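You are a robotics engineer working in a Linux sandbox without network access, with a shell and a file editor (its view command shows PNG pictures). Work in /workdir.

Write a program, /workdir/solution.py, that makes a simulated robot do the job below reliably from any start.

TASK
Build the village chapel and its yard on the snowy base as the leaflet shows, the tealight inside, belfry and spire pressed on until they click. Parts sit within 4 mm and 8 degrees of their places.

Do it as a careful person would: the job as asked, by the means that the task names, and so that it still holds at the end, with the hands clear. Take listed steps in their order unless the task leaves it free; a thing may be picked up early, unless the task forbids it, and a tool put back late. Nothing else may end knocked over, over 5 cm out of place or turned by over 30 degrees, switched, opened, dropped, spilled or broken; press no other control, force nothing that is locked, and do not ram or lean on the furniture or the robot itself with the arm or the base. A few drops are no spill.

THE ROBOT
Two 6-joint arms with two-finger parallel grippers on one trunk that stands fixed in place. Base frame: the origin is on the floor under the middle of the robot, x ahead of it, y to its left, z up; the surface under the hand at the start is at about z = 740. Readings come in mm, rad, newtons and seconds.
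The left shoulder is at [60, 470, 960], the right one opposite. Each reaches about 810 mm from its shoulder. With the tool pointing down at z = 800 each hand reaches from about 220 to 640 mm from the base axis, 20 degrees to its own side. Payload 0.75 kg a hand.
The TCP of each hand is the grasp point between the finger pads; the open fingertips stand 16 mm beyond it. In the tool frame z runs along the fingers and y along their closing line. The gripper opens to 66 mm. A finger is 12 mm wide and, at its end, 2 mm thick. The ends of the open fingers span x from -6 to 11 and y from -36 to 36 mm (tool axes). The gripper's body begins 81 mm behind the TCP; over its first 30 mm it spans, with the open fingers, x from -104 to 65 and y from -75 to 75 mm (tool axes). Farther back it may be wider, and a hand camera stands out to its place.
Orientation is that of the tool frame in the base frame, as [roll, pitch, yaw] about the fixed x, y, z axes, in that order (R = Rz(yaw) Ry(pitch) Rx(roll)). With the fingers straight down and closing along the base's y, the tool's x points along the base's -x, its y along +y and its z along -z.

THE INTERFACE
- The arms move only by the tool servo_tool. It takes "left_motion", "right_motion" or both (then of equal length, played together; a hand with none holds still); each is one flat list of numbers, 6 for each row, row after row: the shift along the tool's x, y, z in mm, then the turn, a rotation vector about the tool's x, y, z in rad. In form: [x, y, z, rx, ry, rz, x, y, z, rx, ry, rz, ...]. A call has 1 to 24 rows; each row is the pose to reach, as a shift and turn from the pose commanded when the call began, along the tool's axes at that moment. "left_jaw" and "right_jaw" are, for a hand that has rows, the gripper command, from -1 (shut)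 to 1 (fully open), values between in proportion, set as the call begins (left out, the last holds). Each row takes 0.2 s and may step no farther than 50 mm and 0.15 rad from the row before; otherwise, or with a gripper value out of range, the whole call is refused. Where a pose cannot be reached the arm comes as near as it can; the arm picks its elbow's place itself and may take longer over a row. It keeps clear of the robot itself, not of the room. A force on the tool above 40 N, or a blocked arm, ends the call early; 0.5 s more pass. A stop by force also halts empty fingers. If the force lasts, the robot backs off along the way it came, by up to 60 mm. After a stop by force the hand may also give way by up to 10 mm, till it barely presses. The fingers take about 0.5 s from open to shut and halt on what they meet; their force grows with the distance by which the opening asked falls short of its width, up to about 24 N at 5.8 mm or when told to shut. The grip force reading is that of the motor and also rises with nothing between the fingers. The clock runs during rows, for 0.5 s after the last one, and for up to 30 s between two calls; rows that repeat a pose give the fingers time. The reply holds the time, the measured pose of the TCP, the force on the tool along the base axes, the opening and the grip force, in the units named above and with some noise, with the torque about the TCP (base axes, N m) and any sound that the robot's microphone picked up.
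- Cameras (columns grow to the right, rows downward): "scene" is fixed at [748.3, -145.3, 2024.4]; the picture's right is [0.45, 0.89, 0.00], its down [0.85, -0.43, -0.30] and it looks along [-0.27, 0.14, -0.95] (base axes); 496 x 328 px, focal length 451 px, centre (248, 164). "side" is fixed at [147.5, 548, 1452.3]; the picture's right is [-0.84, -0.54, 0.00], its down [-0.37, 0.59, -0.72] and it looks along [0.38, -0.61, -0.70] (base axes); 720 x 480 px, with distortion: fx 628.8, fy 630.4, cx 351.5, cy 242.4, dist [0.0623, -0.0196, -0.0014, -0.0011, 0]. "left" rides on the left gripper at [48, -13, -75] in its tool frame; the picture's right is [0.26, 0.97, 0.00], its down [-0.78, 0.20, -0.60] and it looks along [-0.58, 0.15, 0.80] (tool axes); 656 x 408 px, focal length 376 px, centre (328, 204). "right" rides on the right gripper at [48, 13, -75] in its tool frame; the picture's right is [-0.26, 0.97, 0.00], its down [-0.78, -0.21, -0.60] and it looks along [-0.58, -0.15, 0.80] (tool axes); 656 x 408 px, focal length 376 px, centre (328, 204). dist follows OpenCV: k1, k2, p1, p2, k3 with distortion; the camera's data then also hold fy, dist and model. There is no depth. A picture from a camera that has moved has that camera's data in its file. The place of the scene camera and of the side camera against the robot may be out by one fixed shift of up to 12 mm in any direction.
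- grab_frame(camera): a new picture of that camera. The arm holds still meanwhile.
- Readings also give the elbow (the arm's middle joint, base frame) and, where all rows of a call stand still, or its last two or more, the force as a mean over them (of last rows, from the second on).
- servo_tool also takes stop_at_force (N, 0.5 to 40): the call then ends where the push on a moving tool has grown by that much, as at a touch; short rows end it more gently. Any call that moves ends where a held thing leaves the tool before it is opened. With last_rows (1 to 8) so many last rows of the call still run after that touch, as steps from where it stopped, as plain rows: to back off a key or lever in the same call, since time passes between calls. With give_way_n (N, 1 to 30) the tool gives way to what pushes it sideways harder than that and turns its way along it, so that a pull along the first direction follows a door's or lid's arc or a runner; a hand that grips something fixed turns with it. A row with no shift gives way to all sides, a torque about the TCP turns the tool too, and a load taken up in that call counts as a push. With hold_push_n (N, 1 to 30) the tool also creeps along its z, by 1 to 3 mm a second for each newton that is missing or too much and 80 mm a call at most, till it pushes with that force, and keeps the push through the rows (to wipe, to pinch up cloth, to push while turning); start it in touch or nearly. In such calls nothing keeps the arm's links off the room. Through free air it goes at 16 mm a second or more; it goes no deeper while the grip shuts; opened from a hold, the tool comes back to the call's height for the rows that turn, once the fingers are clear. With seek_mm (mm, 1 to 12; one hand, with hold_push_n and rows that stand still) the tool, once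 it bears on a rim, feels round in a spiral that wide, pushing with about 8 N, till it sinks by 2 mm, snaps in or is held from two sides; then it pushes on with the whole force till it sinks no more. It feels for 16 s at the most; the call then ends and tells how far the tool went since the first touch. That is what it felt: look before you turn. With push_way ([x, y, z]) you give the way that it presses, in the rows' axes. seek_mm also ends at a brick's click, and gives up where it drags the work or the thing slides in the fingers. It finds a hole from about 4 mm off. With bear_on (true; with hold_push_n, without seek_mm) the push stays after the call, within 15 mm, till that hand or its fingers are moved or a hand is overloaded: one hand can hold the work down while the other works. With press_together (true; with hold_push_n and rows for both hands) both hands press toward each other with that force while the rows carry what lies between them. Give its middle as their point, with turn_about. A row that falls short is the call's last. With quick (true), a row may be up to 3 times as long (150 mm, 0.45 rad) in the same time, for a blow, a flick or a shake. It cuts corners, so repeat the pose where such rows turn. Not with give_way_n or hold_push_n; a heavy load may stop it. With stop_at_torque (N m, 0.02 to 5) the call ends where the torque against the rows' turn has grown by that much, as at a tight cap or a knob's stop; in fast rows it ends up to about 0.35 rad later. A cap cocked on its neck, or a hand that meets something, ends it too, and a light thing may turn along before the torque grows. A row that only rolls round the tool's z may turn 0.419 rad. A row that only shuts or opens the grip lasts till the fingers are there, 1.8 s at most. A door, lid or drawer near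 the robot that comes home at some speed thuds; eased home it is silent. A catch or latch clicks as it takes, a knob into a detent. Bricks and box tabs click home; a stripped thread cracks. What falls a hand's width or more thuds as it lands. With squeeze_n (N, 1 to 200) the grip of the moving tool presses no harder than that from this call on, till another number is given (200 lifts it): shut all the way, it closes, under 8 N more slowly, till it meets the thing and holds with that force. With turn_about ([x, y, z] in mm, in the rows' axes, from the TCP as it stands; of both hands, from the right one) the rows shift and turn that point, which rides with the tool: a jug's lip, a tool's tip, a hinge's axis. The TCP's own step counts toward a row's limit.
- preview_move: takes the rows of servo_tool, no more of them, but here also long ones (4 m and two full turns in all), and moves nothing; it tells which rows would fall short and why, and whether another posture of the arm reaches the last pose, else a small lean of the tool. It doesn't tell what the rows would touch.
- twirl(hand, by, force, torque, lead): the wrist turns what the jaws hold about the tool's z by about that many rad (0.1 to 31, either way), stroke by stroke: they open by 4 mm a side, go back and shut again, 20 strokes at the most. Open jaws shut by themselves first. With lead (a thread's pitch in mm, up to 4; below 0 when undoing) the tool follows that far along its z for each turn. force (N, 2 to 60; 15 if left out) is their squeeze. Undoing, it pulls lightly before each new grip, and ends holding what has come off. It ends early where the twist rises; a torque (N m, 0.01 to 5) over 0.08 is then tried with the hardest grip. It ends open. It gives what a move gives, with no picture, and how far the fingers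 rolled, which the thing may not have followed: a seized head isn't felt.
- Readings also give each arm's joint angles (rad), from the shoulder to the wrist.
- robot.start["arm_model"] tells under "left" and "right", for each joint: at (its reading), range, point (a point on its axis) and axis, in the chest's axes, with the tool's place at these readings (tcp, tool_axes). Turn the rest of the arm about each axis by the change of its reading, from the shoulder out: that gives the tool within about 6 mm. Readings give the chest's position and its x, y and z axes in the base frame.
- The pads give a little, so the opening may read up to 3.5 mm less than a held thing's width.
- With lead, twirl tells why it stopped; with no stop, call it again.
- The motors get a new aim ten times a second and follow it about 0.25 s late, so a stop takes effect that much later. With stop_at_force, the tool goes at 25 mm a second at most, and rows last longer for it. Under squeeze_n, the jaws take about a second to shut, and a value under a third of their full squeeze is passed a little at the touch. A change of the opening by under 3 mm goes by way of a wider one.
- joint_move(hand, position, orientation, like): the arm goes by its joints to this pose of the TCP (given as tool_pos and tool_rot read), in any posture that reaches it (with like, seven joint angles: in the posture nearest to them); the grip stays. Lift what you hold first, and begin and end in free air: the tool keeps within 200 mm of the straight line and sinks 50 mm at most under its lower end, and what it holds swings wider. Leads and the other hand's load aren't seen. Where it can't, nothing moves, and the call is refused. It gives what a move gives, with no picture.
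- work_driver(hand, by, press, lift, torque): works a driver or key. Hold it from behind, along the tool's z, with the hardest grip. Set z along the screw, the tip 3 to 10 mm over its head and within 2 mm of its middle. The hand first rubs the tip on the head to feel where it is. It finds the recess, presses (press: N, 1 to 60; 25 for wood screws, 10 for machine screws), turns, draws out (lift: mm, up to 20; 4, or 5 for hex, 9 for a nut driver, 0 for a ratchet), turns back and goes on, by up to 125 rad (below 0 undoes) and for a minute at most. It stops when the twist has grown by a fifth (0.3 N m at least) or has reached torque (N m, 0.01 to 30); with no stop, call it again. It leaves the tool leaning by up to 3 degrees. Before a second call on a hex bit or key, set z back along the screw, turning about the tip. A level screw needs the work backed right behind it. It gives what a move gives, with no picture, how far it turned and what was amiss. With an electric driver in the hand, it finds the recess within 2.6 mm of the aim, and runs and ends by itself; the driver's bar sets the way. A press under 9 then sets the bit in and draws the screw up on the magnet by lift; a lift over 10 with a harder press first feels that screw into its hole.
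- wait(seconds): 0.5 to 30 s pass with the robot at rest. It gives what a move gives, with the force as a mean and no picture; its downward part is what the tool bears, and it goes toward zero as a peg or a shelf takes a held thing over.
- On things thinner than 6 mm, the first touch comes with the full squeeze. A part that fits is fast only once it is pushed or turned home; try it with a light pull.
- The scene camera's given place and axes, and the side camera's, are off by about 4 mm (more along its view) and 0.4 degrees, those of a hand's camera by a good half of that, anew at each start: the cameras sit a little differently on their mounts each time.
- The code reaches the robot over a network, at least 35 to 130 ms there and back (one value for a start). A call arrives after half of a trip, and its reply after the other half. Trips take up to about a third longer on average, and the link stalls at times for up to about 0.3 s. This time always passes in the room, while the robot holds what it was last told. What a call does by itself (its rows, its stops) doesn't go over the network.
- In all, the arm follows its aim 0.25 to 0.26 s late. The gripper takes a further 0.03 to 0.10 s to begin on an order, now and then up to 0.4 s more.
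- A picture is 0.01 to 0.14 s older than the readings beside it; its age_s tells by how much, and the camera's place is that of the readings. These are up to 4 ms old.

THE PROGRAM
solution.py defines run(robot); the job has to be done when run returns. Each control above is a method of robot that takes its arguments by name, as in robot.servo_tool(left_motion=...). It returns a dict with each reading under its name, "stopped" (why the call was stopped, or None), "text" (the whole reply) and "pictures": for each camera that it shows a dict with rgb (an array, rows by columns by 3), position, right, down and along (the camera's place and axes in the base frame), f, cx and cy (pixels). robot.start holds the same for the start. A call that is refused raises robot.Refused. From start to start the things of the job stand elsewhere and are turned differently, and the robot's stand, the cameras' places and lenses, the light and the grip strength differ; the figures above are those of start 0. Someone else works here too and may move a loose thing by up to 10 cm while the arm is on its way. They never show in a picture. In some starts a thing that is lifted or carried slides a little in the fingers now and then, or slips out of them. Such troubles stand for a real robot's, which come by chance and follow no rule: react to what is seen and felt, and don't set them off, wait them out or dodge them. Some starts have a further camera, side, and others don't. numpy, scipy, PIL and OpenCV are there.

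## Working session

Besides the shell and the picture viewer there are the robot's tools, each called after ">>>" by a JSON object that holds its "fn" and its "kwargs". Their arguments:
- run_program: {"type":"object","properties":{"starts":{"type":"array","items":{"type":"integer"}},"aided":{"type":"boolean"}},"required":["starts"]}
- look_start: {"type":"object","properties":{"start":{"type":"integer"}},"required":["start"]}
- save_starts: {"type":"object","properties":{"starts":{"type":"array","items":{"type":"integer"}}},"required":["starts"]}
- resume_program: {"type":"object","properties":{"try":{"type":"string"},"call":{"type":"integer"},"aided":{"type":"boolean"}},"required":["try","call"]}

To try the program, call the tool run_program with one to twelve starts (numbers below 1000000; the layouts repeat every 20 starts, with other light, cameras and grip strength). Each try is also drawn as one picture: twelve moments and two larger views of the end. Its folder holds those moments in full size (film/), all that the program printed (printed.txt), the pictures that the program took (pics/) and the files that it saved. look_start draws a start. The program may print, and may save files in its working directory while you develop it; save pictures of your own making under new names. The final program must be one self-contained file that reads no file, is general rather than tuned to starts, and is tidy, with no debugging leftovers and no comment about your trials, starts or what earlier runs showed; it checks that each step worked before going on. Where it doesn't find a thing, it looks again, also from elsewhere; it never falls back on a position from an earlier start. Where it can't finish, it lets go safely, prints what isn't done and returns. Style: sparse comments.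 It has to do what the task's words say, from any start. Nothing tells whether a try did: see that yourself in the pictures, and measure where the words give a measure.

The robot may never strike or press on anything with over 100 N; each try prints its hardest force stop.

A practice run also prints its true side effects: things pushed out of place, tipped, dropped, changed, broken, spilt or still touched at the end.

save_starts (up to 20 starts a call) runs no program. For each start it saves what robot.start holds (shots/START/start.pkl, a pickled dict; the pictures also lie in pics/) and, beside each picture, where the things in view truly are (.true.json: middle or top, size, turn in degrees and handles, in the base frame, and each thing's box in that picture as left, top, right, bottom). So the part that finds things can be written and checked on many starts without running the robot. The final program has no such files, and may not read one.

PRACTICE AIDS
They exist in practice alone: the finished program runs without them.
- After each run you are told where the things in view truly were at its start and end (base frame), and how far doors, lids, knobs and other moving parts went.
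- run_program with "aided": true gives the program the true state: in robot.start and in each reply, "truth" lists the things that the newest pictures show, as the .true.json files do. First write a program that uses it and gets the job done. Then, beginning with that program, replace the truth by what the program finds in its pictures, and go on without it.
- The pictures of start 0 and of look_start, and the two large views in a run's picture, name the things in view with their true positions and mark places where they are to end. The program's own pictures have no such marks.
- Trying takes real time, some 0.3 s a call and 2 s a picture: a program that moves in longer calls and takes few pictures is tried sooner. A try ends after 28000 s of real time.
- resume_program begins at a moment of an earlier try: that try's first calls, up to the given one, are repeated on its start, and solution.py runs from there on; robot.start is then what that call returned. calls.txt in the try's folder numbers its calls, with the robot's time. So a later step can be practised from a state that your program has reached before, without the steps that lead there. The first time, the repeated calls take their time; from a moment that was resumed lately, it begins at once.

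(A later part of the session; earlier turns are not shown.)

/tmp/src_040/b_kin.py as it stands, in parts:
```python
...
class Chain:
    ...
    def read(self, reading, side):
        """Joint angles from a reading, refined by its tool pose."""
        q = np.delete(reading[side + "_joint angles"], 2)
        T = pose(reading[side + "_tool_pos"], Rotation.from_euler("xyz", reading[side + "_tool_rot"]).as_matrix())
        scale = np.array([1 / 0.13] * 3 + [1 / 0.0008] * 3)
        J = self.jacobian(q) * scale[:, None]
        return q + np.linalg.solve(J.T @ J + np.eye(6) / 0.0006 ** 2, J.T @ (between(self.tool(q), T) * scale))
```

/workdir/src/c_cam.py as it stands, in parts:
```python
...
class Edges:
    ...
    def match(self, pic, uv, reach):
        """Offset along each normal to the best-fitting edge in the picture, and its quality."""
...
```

>>> {"fn": "run_program", "kwargs": {"starts": [82,83,84,85,86,87,88,100,1030,20511,304772,777774]}}

```text
start 82: the program ran to its end; ended at 140 s after 69 calls; force stops 0; side effects: none; picture: runs/040_start82/film.png
truly, at the start (base frame, mm): snowy base middle [489.0, -20.0, 750.0], turned -101.0 degrees; battery tealight middle [331.0, -274.0, 761.0], turned -85.0 degrees; door gable middle [548.0, 204.0, 804.0], turned -90.0 degrees; window gable middle [587.0, 204.0, 804.0], turned -90.0 degrees; chapel wall middle [470.0, 204.0, 778.0], turned -90.0 degrees; chapel wall middle [509.0, 204.0, 778.0], turned -90.0 degrees; snowy roof middle [573.0, -248.0, 784.0], turned -90.0 degrees; picket fence middle [314.0, 203.0, 766.0], turned -90.0 degrees; picket fence middle [353.0, 203.0, 766.0], turned -90.0 degrees; picket fence middle [392.0, 203.0, 766.0], turned -90.0 degrees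; picket fence middle [431.0, 204.0, 766.0], turned -90.0 degrees; snowman middle [326.0, 87.0, 776.0], turned -96.0 degrees; brush tree middle [320.0, 27.0, 781.0], turned -96.0 degrees; brush tree middle [314.0, -33.0, 781.0], turned -96.0 degrees; street lantern middle [308.0, -93.0, 790.0], turned -96.0 degrees; tall brush tree middle [301.0, -152.0, 796.0], turned -96.0 degrees
truly, at the end (base frame, mm): snowy base middle [570.0, -25.0, 750.0], turned -102.0 degrees; battery tealight middle [599.0, -10.0, 770.0], turned -156.0 degrees; door gable middle [548.0, 204.0, 804.0], turned -90.0 degrees; window gable middle [587.0, 204.0, 804.0], turned -90.0 degrees; chapel wall middle [470.0, 204.0, 778.0], turned -90.0 degrees; chapel wall middle [509.0, 204.0, 778.0], turned -90.0 degrees; snowy roof middle [573.0, -248.0, 784.0], turned -90.0 degrees; picket fence middle [314.0, 203.0, 766.0], turned -90.0 degrees; picket fence middle [353.0, 203.0, 766.0], turned -90.0 degrees; picket fence middle [392.0, 203.0, 766.0], turned -90.0 degrees; picket fence middle [431.0, 204.0, 766.0], turned -90.0 degrees; snowman middle [326.0, 87.0, 776.0], turned -96.0 degrees; brush tree middle [320.0, 27.0, 781.0], turned -96.0 degrees; brush tree middle [314.0, -33.0, 781.0], turned -96.0 degrees; street lantern middle [308.0, -93.0, 790.0], turned -96.0 degrees; tall brush tree middle [301.0, -152.0, 796.0], turned -96.0 degrees
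Stopped, because there is no way to hold the door gable. Not in place: door gable, window gable, wall 1, wall 2, roof, belfry, spire, tree 1, tree 2, tall tree, lantern, snowman, fence 1, fence 2, fence 3, fence 4.

start 83: the program ran to its end; ended at 1145 s after 723 calls; force stops 0; side effects: none; picture: runs/040_start83/film.png
truly, at the start (base frame, mm): snowy base middle [541.0, -17.0, 750.0], turned -93.0 degrees; battery tealight middle [307.0, -264.0, 761.0], turned -118.0 degrees; door gable middle [550.0, 202.0, 804.0], turned -92.0 degrees; window gable middle [589.0, 200.0, 804.0], turned -92.0 degrees; chapel wall middle [472.0, 204.0, 778.0], turned -92.0 degrees; chapel wall middle [511.0, 203.0, 778.0], turned -92.0 degrees; snowy roof middle [600.0, -245.0, 784.0], turned -86.0 degrees; picket fence middle [316.0, 209.0, 766.0], turned -92.0 degrees; picket fence middle [355.0, 208.0, 766.0], turned -92.0 degrees; picket fence middle [394.0, 206.0, 766.0], turned -92.0 degrees; picket fence middle [433.0, 205.0, 766.0], turned -92.0 degrees; snowman middle [382.0, 91.0, 776.0], turned -109.0 degrees; brush tree middle [363.0, 34.0, 781.0], turned -109.0 degrees; brush tree middle [343.0, -22.0, 781.0], turned -109.0 degrees; street lantern middle [323.0, -79.0, 790.0], turned -109.0 degrees; tall brush tree middle [303.0, -136.0, 796.0], turned -109.0 degrees
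truly, at the end (base frame, mm): snowy base middle [510.0, 9.0, 750.0], turned -93.0 degrees; battery tealight middle [536.0, 28.0, 770.0], turned 163.0 degrees; door gable middle [500.0, 30.0, 807.0], turned -93.0 degrees; window gable middle [574.0, 26.0, 807.0], turned -93.0 degrees; chapel wall middle [535.0, -9.0, 792.0], turned -3.0 degrees; chapel wall middle [539.0, 65.0, 792.0], turned -3.0 degrees; snowy roof middle [538.0, 28.0, 850.0], turned -93.0 degrees; picket fence middle [463.0, -101.0, 769.0], turned 177.0 degrees; picket fence middle [426.0, -27.0, 769.0], turned -93.0 degrees; picket fence middle [431.0, 85.0, 769.0], turned 87.0 degrees; picket fence middle [474.0, 124.0, 769.0], turned 177.0 degrees; snowman middle [468.0, -38.0, 779.0], turned -93.0 degrees; brush tree middle [581.0, 112.0, 784.0], turned 177.0 degrees; brush tree middle [521.0, -87.0, 784.0], turned -124.0 degrees; street lantern middle [468.0, 83.0, 793.0], turned -18.0 degrees; tall brush tree middle [574.0, -74.0, 799.0], turned -78.0 degrees
The chapel and its yard are built.

start 84: the program ran to its end; ended at 1164 s after 714 calls; force stops 0; side effects: none; picture: runs/040_start84/film.png
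truly, at the start (base frame, mm): snowy base middle [490.0, -18.0, 750.0], turned -84.0 degrees; battery tealight middle [368.0, -278.0, 761.0], turned -90.0 degrees; door gable middle [583.0, 211.0, 804.0], turned -86.0 degrees; window gable middle [621.0, 213.0, 804.0], turned -86.0 degrees; chapel wall middle [505.0, 206.0, 778.0], turned -86.0 degrees; chapel wall middle [544.0, 208.0, 778.0], turned -86.0 degrees; snowy roof middle [573.0, -248.0, 784.0], turned -90.0 degrees; picket fence middle [349.0, 196.0, 766.0], turned -86.0 degrees; picket fence middle [388.0, 198.0, 766.0], turned -86.0 degrees; picket fence middle [427.0, 201.0, 766.0], turned -86.0 degrees; picket fence middle [466.0, 203.0, 766.0], turned -86.0 degrees; snowman middle [316.0, 71.0, 776.0], turned -84.0 degrees; brush tree middle [322.0, 11.0, 781.0], turned -84.0 degrees; brush tree middle [328.0, -49.0, 781.0], turned -84.0 degrees; street lantern middle [334.0, -108.0, 790.0], turned -84.0 degrees; tall brush tree middle [340.0, -168.0, 796.0], turned -84.0 degrees
truly, at the end (base frame, mm): snowy base middle [491.0, -19.0, 750.0], turned -84.0 degrees; battery tealight middle [513.0, 3.0, 770.0], turned 127.0 degrees; door gable middle [476.0, -1.0, 807.0], turned -83.0 degrees; window gable middle [550.0, 7.0, 807.0], turned -83.0 degrees; chapel wall middle [518.0, -33.0, 792.0], turned 6.0 degrees; chapel wall middle [509.0, 40.0, 792.0], turned 6.0 degrees; snowy roof middle [514.0, 3.0, 849.0], turned -84.0 degrees; picket fence middle [462.0, -136.0, 769.0], turned -173.0 degrees; picket fence middle [414.0, -68.0, 769.0], turned -84.0 degrees; picket fence middle [401.0, 43.0, 769.0], turned -84.0 degrees; picket fence middle [437.0, 89.0, 769.0], turned 6.0 degrees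; snowman middle [456.0, -73.0, 779.0], turned -86.0 degrees; brush tree middle [543.0, 93.0, 784.0], turned 124.0 degrees; brush tree middle [517.0, -113.0, 784.0], turned 42.0 degrees; street lantern middle [437.0, 47.0, 793.0], turned -9.0 degrees; tall brush tree middle [567.0, -91.0, 799.0], turned -158.0 degrees
The chapel and its yard are built.

start 85: the program ran to its end; ended at 1049 s after 692 calls; force stops 0; side effects: none; picture: runs/040_start85/film.png
truly, at the start (base frame, mm): snowy base middle [486.0, -22.0, 750.0], turned -100.0 degrees; battery tealight middle [305.0, -272.0, 761.0], turned -97.0 degrees; door gable middle [574.0, 214.0, 804.0], turned -89.0 degrees; window gable middle [613.0, 215.0, 804.0], turned -89.0 degrees; chapel wall middle [496.0, 212.0, 778.0], turned -89.0 degrees; chapel wall middle [535.0, 213.0, 778.0], turned -89.0 degrees; snowy roof middle [573.0, -248.0, 784.0], turned -90.0 degrees; picket fence middle [340.0, 209.0, 766.0], turned -89.0 degrees; picket fence middle [379.0, 209.0, 766.0], turned -89.0 degrees; picket fence middle [418.0, 210.0, 766.0], turned -89.0 degrees; picket fence middle [457.0, 211.0, 766.0], turned -89.0 degrees; snowman middle [318.0, 55.0, 776.0], turned -92.0 degrees; brush tree middle [316.0, -5.0, 781.0], turned -92.0 degrees; brush tree middle [314.0, -64.0, 781.0], turned -92.0 degrees; street lantern middle [313.0, -124.0, 790.0], turned -92.0 degrees; tall brush tree middle [311.0, -184.0, 796.0], turned -92.0 degrees
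truly, at the end (base frame, mm): snowy base middle [469.0, -24.0, 750.0], turned -100.0 degrees; battery tealight middle [497.0, -9.0, 770.0], turned 103.0 degrees; door gable middle [461.0, -2.0, 807.0], turned -100.0 degrees; window gable middle [534.0, -15.0, 807.0], turned -100.0 degrees; chapel wall middle [491.0, -45.0, 792.0], turned 170.0 degrees; chapel wall middle [504.0, 27.0, 792.0], turned -11.0 degrees; snowy roof middle [498.0, -9.0, 850.0], turned -101.0 degrees; picket fence middle [408.0, -127.0, 769.0], turned 170.0 degrees; picket fence middle [380.0, -49.0, 769.0], turned -100.0 degrees; picket fence middle [401.0, 61.0, 769.0], turned -100.0 degrees; picket fence middle [449.0, 96.0, 769.0], turned -10.0 degrees; snowman middle [421.0, -66.0, 779.0], turned -101.0 degrees; brush tree middle [552.0, 69.0, 784.0], turned -85.0 degrees; brush tree middle [468.0, -121.0, 784.0], turned 95.0 degrees; street lantern middle [437.0, 55.0, 793.0], turned -25.0 degrees; tall brush tree middle [522.0, -114.0, 799.0], turned -100.0 degrees
The chapel and its yard are built.

start 86: the program ran to its end; ended at 1128 s after 728 calls; force stops 0; side effects: none; picture: runs/040_start86/film.png
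truly, at the start (base frame, mm): snowy base middle [542.0, -28.0, 750.0], turned -85.0 degrees; battery tealight middle [370.0, -262.0, 761.0], turned -122.0 degrees; door gable middle [551.0, 196.0, 804.0], turned -95.0 degrees; window gable middle [589.0, 192.0, 804.0], turned -95.0 degrees; chapel wall middle [473.0, 203.0, 778.0], turned -95.0 degrees; chapel wall middle [512.0, 199.0, 778.0], turned -95.0 degrees; snowy roof middle [583.0, -245.0, 784.0], turned -88.0 degrees; picket fence middle [317.0, 217.0, 766.0], turned -95.0 degrees; picket fence middle [356.0, 214.0, 766.0], turned -95.0 degrees; picket fence middle [395.0, 210.0, 766.0], turned -95.0 degrees; picket fence middle [434.0, 206.0, 766.0], turned -95.0 degrees; snowman middle [330.0, 76.0, 776.0], turned -97.0 degrees; brush tree middle [323.0, 17.0, 781.0], turned -97.0 degrees; brush tree middle [315.0, -43.0, 781.0], turned -97.0 degrees; street lantern middle [308.0, -103.0, 790.0], turned -97.0 degrees; tall brush tree middle [300.0, -162.0, 796.0], turned -97.0 degrees
truly, at the end (base frame, mm): snowy base middle [512.0, -1.0, 750.0], turned -84.0 degrees; battery tealight middle [536.0, 23.0, 770.0], turned 20.0 degrees; door gable middle [498.0, 18.0, 807.0], turned -84.0 degrees; window gable middle [572.0, 26.0, 807.0], turned -84.0 degrees; chapel wall middle [539.0, -15.0, 792.0], turned 6.0 degrees; chapel wall middle [531.0, 58.0, 792.0], turned 6.0 degrees; snowy roof middle [537.0, 22.0, 850.0], turned -84.0 degrees; picket fence middle [483.0, -118.0, 769.0], turned -174.0 degrees; picket fence middle [435.0, -50.0, 769.0], turned -84.0 degrees; picket fence middle [423.0, 61.0, 769.0], turned -84.0 degrees; picket fence middle [458.0, 107.0, 769.0], turned 7.0 degrees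; snowman middle [478.0, -55.0, 779.0], turned -84.0 degrees; brush tree middle [565.0, 112.0, 784.0], turned -69.0 degrees; brush tree middle [539.0, -95.0, 784.0], turned -99.0 degrees; street lantern middle [459.0, 65.0, 793.0], turned -8.0 degrees; tall brush tree middle [589.0, -73.0, 799.0], turned -174.0 degrees
The chapel and its yard are built.

start 87: the program ran to its end; ended at 1120 s after 700 calls; force stops 0; side effects: none; picture: runs/040_start87/film.png
truly, at the start (base frame, mm): snowy base middle [532.0, -24.0, 750.0], turned -92.0 degrees; battery tealight middle [301.0, -204.0, 761.0], turned -63.0 degrees; door gable middle [544.0, 199.0, 804.0], turned -90.0 degrees; window gable middle [583.0, 199.0, 804.0], turned -90.0 degrees; chapel wall middle [466.0, 199.0, 778.0], turned -90.0 degrees; chapel wall middle [505.0, 199.0, 778.0], turned -90.0 degrees; snowy roof middle [581.0, -237.0, 784.0], turned -87.0 degrees; picket fence middle [310.0, 200.0, 766.0], turned -90.0 degrees; picket fence middle [349.0, 200.0, 766.0], turned -90.0 degrees; picket fence middle [388.0, 200.0, 766.0], turned -90.0 degrees; picket fence middle [427.0, 199.0, 766.0], turned -90.0 degrees; snowman middle [385.0, 27.0, 776.0], turned -91.0 degrees; brush tree middle [384.0, -33.0, 781.0], turned -91.0 degrees; brush tree middle [383.0, -93.0, 781.0], turned -91.0 degrees; street lantern middle [382.0, -153.0, 790.0], turned -91.0 degrees; tall brush tree middle [382.0, -213.0, 796.0], turned -91.0 degrees
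truly, at the end (base frame, mm): snowy base middle [513.0, -10.0, 750.0], turned -90.0 degrees; battery tealight middle [538.0, 11.0, 770.0], turned 88.0 degrees; door gable middle [501.0, 10.0, 807.0], turned -90.0 degrees; window gable middle [575.0, 11.0, 807.0], turned -90.0 degrees; chapel wall middle [538.0, -27.0, 792.0], turned 0.0 degrees; chapel wall middle [538.0, 47.0, 792.0], turned 0.0 degrees; snowy roof middle [538.0, 11.0, 849.0], turned -90.0 degrees; picket fence middle [472.0, -123.0, 769.0], turned -180.0 degrees; picket fence middle [431.0, -50.0, 769.0], turned 90.0 degrees; picket fence middle [431.0, 62.0, 769.0], turned 90.0 degrees; picket fence middle [471.0, 104.0, 769.0], turned -180.0 degrees; snowman middle [473.0, -60.0, 779.0], turned -89.0 degrees; brush tree middle [578.0, 96.0, 784.0], turned -165.0 degrees; brush tree middle [530.0, -106.0, 784.0], turned -105.0 degrees; street lantern middle [466.0, 62.0, 793.0], turned -30.0 degrees; tall brush tree middle [582.0, -89.0, 799.0], turned 165.0 degrees
The chapel and its yard are built.

start 88: the program ran to its end; ended at 303 s after 172 calls; force stops 0; side effects: none; picture: runs/040_start88/film.png
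truly, at the start (base frame, mm): snowy base middle [474.0, -25.0, 750.0], turned -86.0 degrees; battery tealight middle [384.0, -282.0, 761.0], turned -99.0 degrees; door gable middle [528.0, 209.0, 804.0], turned -85.0 degrees; window gable middle [567.0, 212.0, 804.0], turned -85.0 degrees; chapel wall middle [450.0, 203.0, 778.0], turned -85.0 degrees; chapel wall middle [489.0, 206.0, 778.0], turned -85.0 degrees; snowy roof middle [573.0, -248.0, 784.0], turned -90.0 degrees; picket fence middle [295.0, 190.0, 766.0], turned -85.0 degrees; picket fence middle [334.0, 193.0, 766.0], turned -85.0 degrees; picket fence middle [373.0, 196.0, 766.0], turned -85.0 degrees; picket fence middle [412.0, 199.0, 766.0], turned -85.0 degrees; snowman middle [304.0, 63.0, 776.0], turned -91.0 degrees; brush tree middle [303.0, 3.0, 781.0], turned -91.0 degrees; brush tree middle [302.0, -57.0, 781.0], turned -91.0 degrees; street lantern middle [301.0, -117.0, 790.0], turned -91.0 degrees; tall brush tree middle [300.0, -177.0, 796.0], turned -91.0 degrees
truly, at the end (base frame, mm): snowy base middle [474.0, -25.0, 750.0], turned -86.0 degrees; battery tealight middle [497.0, -4.0, 770.0], turned 115.0 degrees; door gable middle [461.0, -6.0, 807.0], turned -87.0 degrees; window gable middle [534.0, -1.0, 807.0], turned -86.0 degrees; chapel wall middle [449.0, 217.0, 783.0], turned -85.0 degrees; chapel wall middle [489.0, 206.0, 778.0], turned -85.0 degrees; snowy roof middle [573.0, -248.0, 784.0], turned -90.0 degrees; picket fence middle [295.0, 190.0, 766.0], turned -85.0 degrees; picket fence middle [334.0, 193.0, 766.0], turned -85.0 degrees; picket fence middle [373.0, 196.0, 766.0], turned -85.0 degrees; picket fence middle [411.0, 199.0, 766.0], turned -85.0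 degrees; snowman middle [304.0, 63.0, 776.0], turned -91.0 degrees; brush tree middle [303.0, 3.0, 781.0], turned -91.0 degrees; brush tree middle [302.0, -57.0, 781.0], turned -91.0 degrees; street lantern middle [301.0, -117.0, 790.0], turned -91.0 degrees; tall brush tree middle [300.0, -177.0, 796.0], turned -91.0 degrees
Stopped, because the wall can't be found. Not in place: wall 1, wall 2, roof, belfry, spire, tree 1, tree 2, tall tree, lantern, snowman, fence 1, fence 2, fence 3, fence 4.

start 100: the program ran to its end; ended at 1103 s after 687 calls; force stops 0; side effects: none; picture: runs/040_start100/film.png
truly, at the start (base frame, mm): snowy base middle [546.0, -9.0, 750.0], turned -91.0 degrees; battery tealight middle [302.0, -249.0, 761.0], turned -97.0 degrees; door gable middle [563.0, 200.0, 804.0], turned -90.0 degrees; window gable middle [602.0, 200.0, 804.0], turned -90.0 degrees; chapel wall middle [485.0, 199.0, 778.0], turned -90.0 degrees; chapel wall middle [524.0, 199.0, 778.0], turned -90.0 degrees; snowy roof middle [549.0, -228.0, 784.0], turned -96.0 degrees; picket fence middle [329.0, 198.0, 766.0], turned -90.0 degrees; picket fence middle [368.0, 198.0, 766.0], turned -90.0 degrees; picket fence middle [407.0, 198.0, 766.0], turned -90.0 degrees; picket fence middle [446.0, 199.0, 766.0], turned -90.0 degrees; snowman middle [330.0, 57.0, 776.0], turned -77.0 degrees; brush tree middle [343.0, -1.0, 781.0], turned -77.0 degrees; brush tree middle [357.0, -60.0, 781.0], turned -77.0 degrees; street lantern middle [370.0, -118.0, 790.0], turned -77.0 degrees; tall brush tree middle [384.0, -177.0, 796.0], turned -77.0 degrees
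truly, at the end (base frame, mm): snowy base middle [513.0, 6.0, 750.0], turned -92.0 degrees; battery tealight middle [539.0, 25.0, 770.0], turned 141.0 degrees; door gable middle [501.0, 27.0, 807.0], turned -92.0 degrees; window gable middle [576.0, 24.0, 807.0], turned -92.0 degrees; chapel wall middle [537.0, -12.0, 792.0], turned -2.0 degrees; chapel wall middle [540.0, 62.0, 792.0], turned -2.0 degrees; snowy roof middle [540.0, 25.0, 850.0], turned -92.0 degrees; picket fence middle [467.0, -105.0, 769.0], turned 178.0 degrees; picket fence middle [429.0, -31.0, 769.0], turned -92.0 degrees; picket fence middle [434.0, 80.0, 769.0], turned 88.0 degrees; picket fence middle [474.0, 120.0, 769.0], turned -2.0 degrees; snowman middle [471.0, -43.0, 779.0], turned -92.0 degrees; brush tree middle [582.0, 109.0, 784.0], turned -167.0 degrees; brush tree middle [525.0, -91.0, 784.0], turned -122.0 degrees; street lantern middle [469.0, 79.0, 793.0], turned -17.0 degrees; tall brush tree middle [577.0, -77.0, 799.0], turned 163.0 degrees
The chapel and its yard are built.

start 1030: the program ran to its end; ended at 1025 s after 644 calls; force stops 0; side effects: none; picture: runs/040_start1030/film.png
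truly, at the start (base frame, mm): snowy base middle [504.0, -12.0, 750.0], turned -92.0 degrees; battery tealight middle [320.0, -242.0, 761.0], turned -55.0 degrees; door gable middle [573.0, 197.0, 804.0], turned -95.0 degrees; window gable middle [612.0, 194.0, 804.0], turned -95.0 degrees; chapel wall middle [495.0, 204.0, 778.0], turned -95.0 degrees; chapel wall middle [534.0, 201.0, 778.0], turned -95.0 degrees; snowy roof middle [566.0, -237.0, 784.0], turned -97.0 degrees; picket fence middle [340.0, 216.0, 766.0], turned -95.0 degrees; picket fence middle [378.0, 213.0, 766.0], turned -95.0 degrees; picket fence middle [417.0, 210.0, 766.0], turned -95.0 degrees; picket fence middle [456.0, 207.0, 766.0], turned -95.0 degrees; snowman middle [339.0, 79.0, 776.0], turned -90.0 degrees; brush tree middle [339.0, 19.0, 781.0], turned -90.0 degrees; brush tree middle [339.0, -41.0, 781.0], turned -90.0 degrees; street lantern middle [339.0, -101.0, 790.0], turned -90.0 degrees; tall brush tree middle [339.0, -161.0, 796.0], turned -90.0 degrees
truly, at the end (base frame, mm): snowy base middle [504.0, -12.0, 750.0], turned -92.0 degrees; battery tealight middle [530.0, 8.0, 770.0], turned -162.0 degrees; door gable middle [493.0, 9.0, 807.0], turned -92.0 degrees; window gable middle [567.0, 6.0, 807.0], turned -92.0 degrees; chapel wall middle [529.0, -30.0, 792.0], turned -2.0 degrees; chapel wall middle [531.0, 44.0, 792.0], turned -2.0 degrees; snowy roof middle [531.0, 7.0, 849.0], turned -92.0 degrees; picket fence middle [458.0, -123.0, 769.0], turned 178.0 degrees; picket fence middle [421.0, -49.0, 769.0], turned 88.0 degrees; picket fence middle [424.0, 63.0, 769.0], turned 88.0 degrees; picket fence middle [466.0, 102.0, 769.0], turned -2.0 degrees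; snowman middle [462.0, -61.0, 779.0], turned -92.0 degrees; brush tree middle [573.0, 91.0, 784.0], turned -77.0 degrees; brush tree middle [517.0, -108.0, 784.0], turned 103.0 degrees; street lantern middle [461.0, 62.0, 793.0], turned -14.0 degrees; tall brush tree middle [569.0, -94.0, 799.0], turned 178.0 degrees
The chapel and its yard are built.

start 20511: the program ran to its end; ended at 1047 s after 695 calls; force stops 0; side effects: none; picture: runs/040_start20511/film.png
truly, at the start (base frame, mm): snowy base middle [478.0, -6.0, 750.0], turned -91.0 degrees; battery tealight middle [348.0, -295.0, 761.0], turned -92.0 degrees; door gable middle [560.0, 202.0, 804.0], turned -94.0 degrees; window gable middle [599.0, 199.0, 804.0], turned -94.0 degrees; chapel wall middle [482.0, 207.0, 778.0], turned -94.0 degrees; chapel wall middle [521.0, 204.0, 778.0], turned -94.0 degrees; snowy roof middle [587.0, -238.0, 784.0], turned -95.0 degrees; picket fence middle [327.0, 218.0, 766.0], turned -94.0 degrees; picket fence middle [366.0, 216.0, 766.0], turned -94.0 degrees; picket fence middle [404.0, 213.0, 766.0], turned -94.0 degrees; picket fence middle [443.0, 210.0, 766.0], turned -94.0 degrees; snowman middle [295.0, 78.0, 776.0], turned -91.0 degrees; brush tree middle [294.0, 18.0, 781.0], turned -91.0 degrees; brush tree middle [293.0, -42.0, 781.0], turned -91.0 degrees; street lantern middle [292.0, -102.0, 790.0], turned -91.0 degrees; tall brush tree middle [291.0, -162.0, 796.0], turned -91.0 degrees
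truly, at the end (base frame, mm): snowy base middle [480.0, -7.0, 750.0], turned -91.0 degrees; battery tealight middle [505.0, 13.0, 770.0], turned 178.0 degrees; door gable middle [468.0, 13.0, 807.0], turned -91.0 degrees; window gable middle [543.0, 12.0, 807.0], turned -91.0 degrees; chapel wall middle [505.0, -24.0, 792.0], turned -1.0 degrees; chapel wall middle [506.0, 49.0, 792.0], turned -1.0 degrees; snowy roof middle [506.0, 12.0, 849.0], turned -91.0 degrees; picket fence middle [437.0, -119.0, 769.0], turned 179.0 degrees; picket fence middle [399.0, -46.0, 769.0], turned -91.0 degrees; picket fence middle [399.0, 66.0, 769.0], turned -91.0 degrees; picket fence middle [439.0, 106.0, 769.0], turned -1.0 degrees; snowman middle [439.0, -57.0, 779.0], turned -91.0 degrees; brush tree middle [547.0, 98.0, 784.0], turned 75.0 degrees; brush tree middle [495.0, -103.0, 784.0], turned 104.0 degrees; street lantern middle [435.0, 65.0, 793.0], turned -16.0 degrees; tall brush tree middle [547.0, -88.0, 799.0], turned -90.0 degrees
The chapel and its yard are built.

start 304772: the program ran to its end; ended at 1065 s after 674 calls; force stops 0; side effects: none; picture: runs/040_start304772/film.png
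truly, at the start (base frame, mm): snowy base middle [484.0, -24.0, 750.0], turned -100.0 degrees; battery tealight middle [373.0, -230.0, 761.0], turned -82.0 degrees; door gable middle [546.0, 193.0, 804.0], turned -90.0 degrees; window gable middle [585.0, 192.0, 804.0], turned -90.0 degrees; chapel wall middle [468.0, 193.0, 778.0], turned -90.0 degrees; chapel wall middle [507.0, 193.0, 778.0], turned -90.0 degrees; snowy roof middle [573.0, -248.0, 784.0], turned -90.0 degrees; picket fence middle [312.0, 195.0, 766.0], turned -90.0 degrees; picket fence middle [351.0, 194.0, 766.0], turned -90.0 degrees; picket fence middle [390.0, 194.0, 766.0], turned -90.0 degrees; picket fence middle [429.0, 194.0, 766.0], turned -90.0 degrees; snowman middle [320.0, 90.0, 776.0], turned -89.0 degrees; brush tree middle [321.0, 30.0, 781.0], turned -89.0 degrees; brush tree middle [323.0, -30.0, 781.0], turned -89.0 degrees; street lantern middle [324.0, -90.0, 790.0], turned -89.0 degrees; tall brush tree middle [326.0, -150.0, 796.0], turned -89.0 degrees
truly, at the end (base frame, mm): snowy base middle [467.0, -12.0, 750.0], turned -101.0 degrees; battery tealight middle [496.0, 4.0, 770.0], turned 148.0 degrees; door gable middle [460.0, 10.0, 807.0], turned -100.0 degrees; window gable middle [532.0, -4.0, 807.0], turned -100.0 degrees; chapel wall middle [489.0, -33.0, 792.0], turned -11.0 degrees; chapel wall middle [503.0, 39.0, 792.0], turned -11.0 degrees; snowy roof middle [496.0, 3.0, 850.0], turned -101.0 degrees; picket fence middle [405.0, -115.0, 769.0], turned 170.0 degrees; picket fence middle [380.0, -36.0, 769.0], turned -100.0 degrees; picket fence middle [400.0, 74.0, 769.0], turned -101.0 degrees; picket fence middle [447.0, 106.0, 769.0], turned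 -11.0 degrees; snowman middle [419.0, -54.0, 779.0], turned -100.0 degrees; brush tree middle [551.0, 80.0, 784.0], turned -85.0 degrees; brush tree middle [466.0, -110.0, 784.0], turned 94.0 degrees; street lantern middle [435.0, 67.0, 793.0], turned -26.0 degrees; tall brush tree middle [520.0, -103.0, 799.0], turned -55.0 degrees
The chapel and its yard are built.

start 777774: the program ran to its end; ended at 1165 s after 734 calls; force stops 0; side effects: none; picture: runs/040_start777774/film.png
truly, at the start (base frame, mm): snowy base middle [545.0, -8.0, 750.0], turned -94.0 degrees; battery tealight middle [351.0, -257.0, 761.0], turned -89.0 degrees; door gable middle [592.0, 216.0, 804.0], turned -91.0 degrees; window gable middle [631.0, 215.0, 804.0], turned -91.0 degrees; chapel wall middle [514.0, 218.0, 778.0], turned -91.0 degrees; chapel wall middle [553.0, 217.0, 778.0], turned -91.0 degrees; snowy roof middle [567.0, -235.0, 784.0], turned -84.0 degrees; picket fence middle [358.0, 221.0, 766.0], turned -91.0 degrees; picket fence middle [397.0, 220.0, 766.0], turned -91.0 degrees; picket fence middle [436.0, 219.0, 766.0], turned -91.0 degrees; picket fence middle [475.0, 219.0, 766.0], turned -91.0 degrees; snowman middle [351.0, 50.0, 776.0], turned -91.0 degrees; brush tree middle [350.0, -10.0, 781.0], turned -91.0 degrees; brush tree middle [350.0, -70.0, 781.0], turned -91.0 degrees; street lantern middle [349.0, -130.0, 790.0], turned -91.0 degrees; tall brush tree middle [349.0, -190.0, 796.0], turned -91.0 degrees
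truly, at the end (base frame, mm): snowy base middle [507.0, 0.0, 750.0], turned -94.0 degrees; battery tealight middle [533.0, 18.0, 770.0], turned -124.0 degrees; door gable middle [496.0, 21.0, 807.0], turned -94.0 degrees; window gable middle [570.0, 15.0, 807.0], turned -94.0 degrees; chapel wall middle [531.0, -19.0, 792.0], turned -4.0 degrees; chapel wall middle [536.0, 55.0, 792.0], turned -4.0 degrees; snowy roof middle [534.0, 18.0, 850.0], turned -94.0 degrees; picket fence middle [457.0, -110.0, 769.0], turned 176.0 degrees; picket fence middle [422.0, -34.0, 769.0], turned -94.0 degrees; picket fence middle [430.0, 77.0, 769.0], turned -94.0 degrees; picket fence middle [472.0, 115.0, 769.0], turned -4.0 degrees; snowman middle [463.0, -47.0, 779.0], turned -94.0 degrees; brush tree middle [579.0, 101.0, 784.0], turned -169.0 degrees; brush tree middle [516.0, -97.0, 784.0], turned 116.0 degrees; street lantern middle [466.0, 75.0, 793.0], turned -19.0 degrees; tall brush tree middle [569.0, -85.0, 799.0], turned 41.0 degrees
The chapel and its yard are built.
```

View /workdir/runs/040_start82/film.png

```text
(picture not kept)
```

```bash
cd /workdir; sed -n '22,70p' runs/040_start82/calls.txt | cut -c1-110; echo; sed -n '118,150p' runs/040_start88/calls.txt | cut -c1-150; ls runs/040_start88/pics | tail -60 | tr '\n' ' '
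```

```text
22 46.2 s grab_frame
23 50.6 s servo_tool
24 53.4 s servo_tool
25 53.4 s grab_frame
26 68.7 s servo_tool
27 68.8 s grab_frame
28 70.3 s servo_tool
29 71.9 s servo_tool
30 75.3 s servo_tool
31 75.4 s grab_frame
32 77.9 s servo_tool
33 78.0 s grab_frame
34 86.8 s servo_tool
35 86.9 s grab_frame
36 92.0 s servo_tool
37 92.0 s grab_frame
38 96.7 s servo_tool
39 96.8 s grab_frame
40 98.0 s servo_tool
41 99.0 s servo_tool
42 100.0 s servo_tool
43 100.0 s grab_frame
44 101.5 s servo_tool
45 102.9 s servo_tool
46 104.7 s servo_tool
47 110.4 s servo_tool
48 111.3 s servo_tool
49 111.4 s grab_frame
50 113.0 s servo_tool
51 117.4 s servo_tool
52 117.4 s grab_frame
53 118.9 s servo_tool
54 119.0 s grab_frame
55 119.0 s grab_frame
56 120.3 s servo_tool
57 121.5 s servo_tool
58 121.6 s grab_frame
59 123.4 s servo_tool
60 124.6 s servo_tool
61 125.6 s servo_tool
62 125.6 s grab_frame
63 125.7 s grab_frame
64 128.2 s servo_tool
65 129.7 s servo_tool
66 129.8 s grab_frame
67 130.1 s grab_frame
68 134.3 s servo_tool
69 139.8 s servo_tool

118 210.3 s servo_tool
119 210.4 s grab_frame
120 210.5 s grab_frame
121 212.7 s servo_tool
122 212.8 s grab_frame
123 214.7 s servo_tool
124 215.7 s servo_tool
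125 215.9 s grab_frame
126 216.0 s grab_frame
127 218.5 s servo_tool
128 220.1 s servo_tool
129 220.2 s grab_frame
130 220.6 s grab_frame
131 225.3 s servo_tool
132 229.6 s servo_tool
133 229.7 s grab_frame
134 233.3 s servo_tool
135 233.4 s grab_frame
136 234.8 s servo_tool
137 235.8 s servo_tool
138 236.8 s servo_tool
139 236.9 s grab_frame
140 238.5 s servo_tool
141 239.9 s servo_tool
142 241.8 s servo_tool
143 243.2 s servo_tool
144 244.8 s servo_tool
145 250.9 s servo_tool
146 252.1 s servo_tool
147 252.2 s grab_frame
148 257.2 s servo_tool
149 262.5 s servo_tool
150 262.6 s grab_frame
110_right.json 110_right.png 111_left.json 111_left.png 116_left.json 116_left.png 119_left.json 119_left.png 123_left.json 123_left.png 129_left.json 129_left.png 132_right.json 132_right.png 134_right.json 134_right.png 135_left.json 135_left.png 142_right.json 142_right.png 143_left.json 143_left.png 145_right.json 145_right.png 148_right.json 148_right.png 149_left.json 149_left.png 153_right.json 153_right.png 154_left.json 154_left.png 157_left.json 157_left.png 160_left.json 160_left.png 164_left.json 164_left.png 173_left.json 173_left.png 176_right.json 176_right.png 180_left.json 180_left.png 183_left.json 183_left.png 185_left.json 185_left.png 187_left.json 187_left.png 190_left.json 190_left.png 193_right.json 193_right.png 195_right.json 195_right.png 197_right.json 197_right.png 200_right.json 200_right.png 
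```

```bash
cd /workdir; grep -E "DRAW|spot base" runs/038_start73/log.txt runs/039_start78/log.txt | cut -c1-120; sed -n '131,172p' runs/040_start88/calls.txt | awk '{printf "%s:%s:%s ", $1,$2,substr($4,1,1)}'; echo; python - <<'E'
import cv2,glob,numpy as np
fs=sorted(glob.glob('/workdir/runs/040_start88/pics/*.png'))
print([f[-13:-4] for f in fs[-16:]])
ims=[cv2.resize((255*(cv2.imread(f)/255)**0.8).astype(np.uint8),(492,306)) for f in fs[-14:-2]]
for im,f in zip(ims,fs[-14:-2]): cv2.putText(im,f.split('/')[-1],(5,15),0,.5,(0,255,255))
cv2.imwrite('/workdir/view/m.png',np.vstack([np.hstack(ims[i:i+3]) for i in range(0,12,3)]))
E
```

```text
runs/038_start73/log.txt:[5 5s] spot base 0.54742146 [490.36 -13.15 760.  ]
runs/038_start73/log.txt:[25 63s] DRAW [-24.65   5.24   0.  ]
runs/038_start73/log.txt:[33 86s] spot base 0.4970689 [423.7  -18.86 760.  ]
runs/038_start73/log.txt:[35 94s] DRAW [45.48  8.57 -0.  ]
runs/038_start73/log.txt:[50 112s] DRAW [ 2.88 -2.74 -0.  ]
runs/039_start78/log.txt:[5 5s] spot base 0.4645533 [539.48 -44.97 760.  ]
runs/039_start78/log.txt:[26 57s] DRAW [-38.06  17.75   0.  ]
runs/039_start78/log.txt:[34 74s] spot base 0.2664947 [492.3  -20.53 760.  ]
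runs/039_start78/log.txt:[36 78s] DRAW [ 5.32 -3.71  0.  ]
runs/039_start78/log.txt:[50 89s] DRAW [0.62 1.4  0.  ]
131:225.3:s 132:229.6:s 133:229.7:g 134:233.3:s 135:233.4:g 136:234.8:s 137:235.8:s 138:236.8:s 139:236.9:g 140:238.5:s 141:239.9:s 142:241.8:s 143:243.2:s 144:244.8:s 145:250.9:s 146:252.1:s 147:252.2:g 148:257.2:s 149:262.5:s 150:262.6:g 151:267.8:s 152:272.8:s 153:272.9:g 154:275.1:s 155:276.5:s 156:276.6:g 157:278.7:s 158:278.8:g 159:280.9:s 160:281.0:g 161:283.7:s 162:283.8:g 163:288.4:s 164:291.4:s 165:291.5:g 166:294.6:s 167:294.8:g 168:296.9:s 169:296.9:g 170:299.1:s 171:299.2:g 172:302.6:s 
['153_right', '/154_left', '/157_left', '/160_left', '/164_left', '/173_left', '176_right', '/180_left', '/183_left', '/185_left', '/187_left', '/190_left', '193_right', '195_right', '197_right', '200_right']
```

View /workdir/view/m.png

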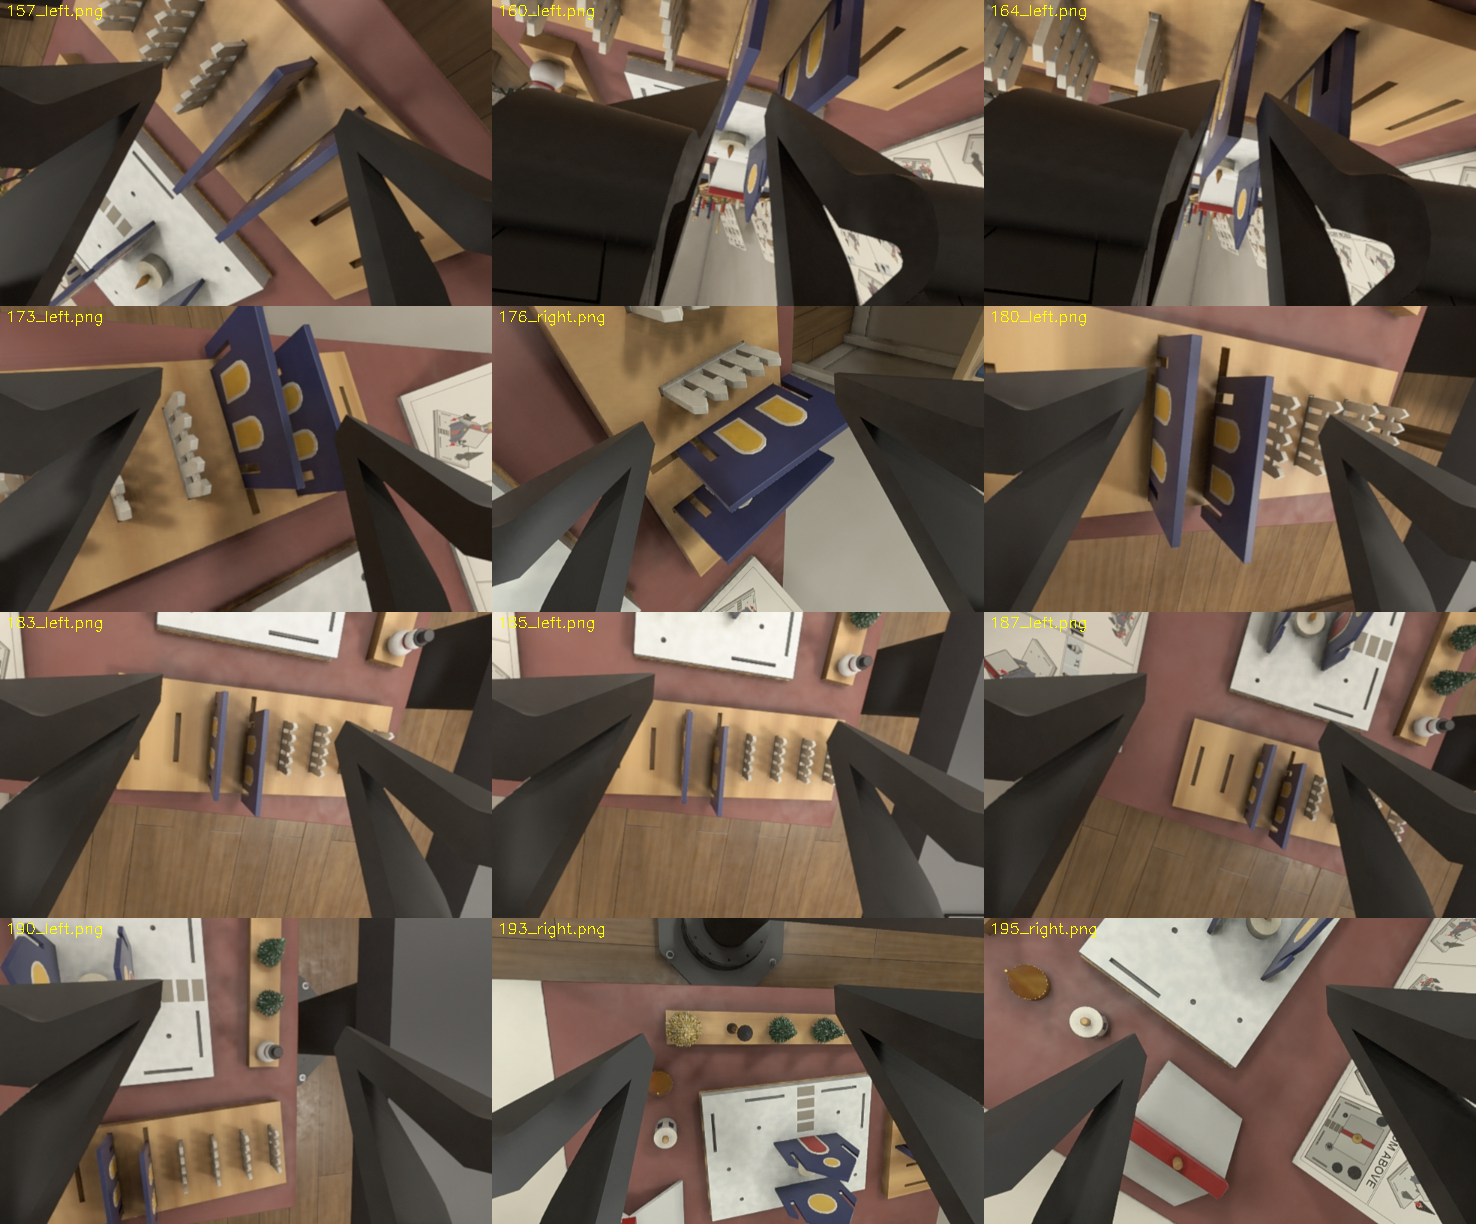

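```bash
cd /workdir; cat dev/slides.py; python - <<'E'
import re,glob,collections,numpy as np
C=collections.Counter(); S=[]
for d in sorted(glob.glob('/workdir/runs/0[23][0-9]_*')):
    if d.split('/')[-1][:3]<'027': continue
    try: L=open(d+'/log.txt').read().splitlines()
    except: continue
    last=None
    for l in L:
        m=re.match(r'\[(\d+) \d+s\] PLAN (.*?) (left|right) ([\d.]+) (\w+) \[.*?\] \[(.*?)\] ([\d.]+) (\d+)',l)
        if m: last=(m[2].rstrip(' 1234'),tuple(round(float(x)) for x in m[6].split()),m[7])
        if 'PLACED' in l and last and last[0] in('wall','door gable','window gable','fence'): C[last]+=1
        m=re.match(r'\[(\d+) \d+s\]   view \d+_(\d) (\w+) ([a-z 0-9]+):(\d+)/(\d+).*moved \[(.*)\]',l)
for k in sorted(C): print(k,C[k])
E
```

```text
"""for each carry: change of the part's pose in the hand between the lift and the last view before release"""
exec(open('dev/env.py').read())
b = Builder(Fake(start(0)))
for d in sorted(sum((glob.glob(f'runs/{a}*') for a in sys.argv[1:]),[]), key=lambda d:(d[:8],int(d.split('start')[1]))):
    rec = {}
    for f in sorted(glob.glob(d + '/v/*_0.pkl')):
        s = pickle.load(open(f, 'rb'))['state']
        for x in s['frames']:
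            if 'name' in x and x['name'] != 'camera' and x['parent'] is not None and 'q' in s['frames'][x['parent']]:
                rec.setdefault(x['name'], []).append((int(f[-10:-6]), x['T']))
    out = []
    for name, L in rec.items():
        T0 = L[0][1]; T1 = L[min(3, len(L) - 1)][1]
        pad = apply(inv(T0), PAD); dp = apply(T1, pad) - PAD; dr = logm(T1[:3, :3] @ T0[:3, :3].T) / DEG
        if norm(dp) > 2.0 or norm(dr) > 3: out.append(f'{name}@{L[0][0]} {dp.round(1)} {dr.round(0)}')
    print(d[5:], ' | '.join(out))
('door gable', (0, 0, 97), '5') 56
('fence', (-12, 0, 30), '4') 84
('fence', (0, 0, 25), '56') 26
('fence', (0, 0, 30), '4') 23
('fence', (12, 0, 30), '4') 97
('fence', (24, 0, 29), '4') 7
('wall', (-49, 0, 52), '5') 59
('wall', (22, 0, 54), '5') 46
('wall', (49, 0, 52), '5') 7
('window gable', (-24, 0, 77), '5') 2
('window gable', (-14, 0, 87), '5') 41
('window gable', (0, 0, 97), '5') 14
```

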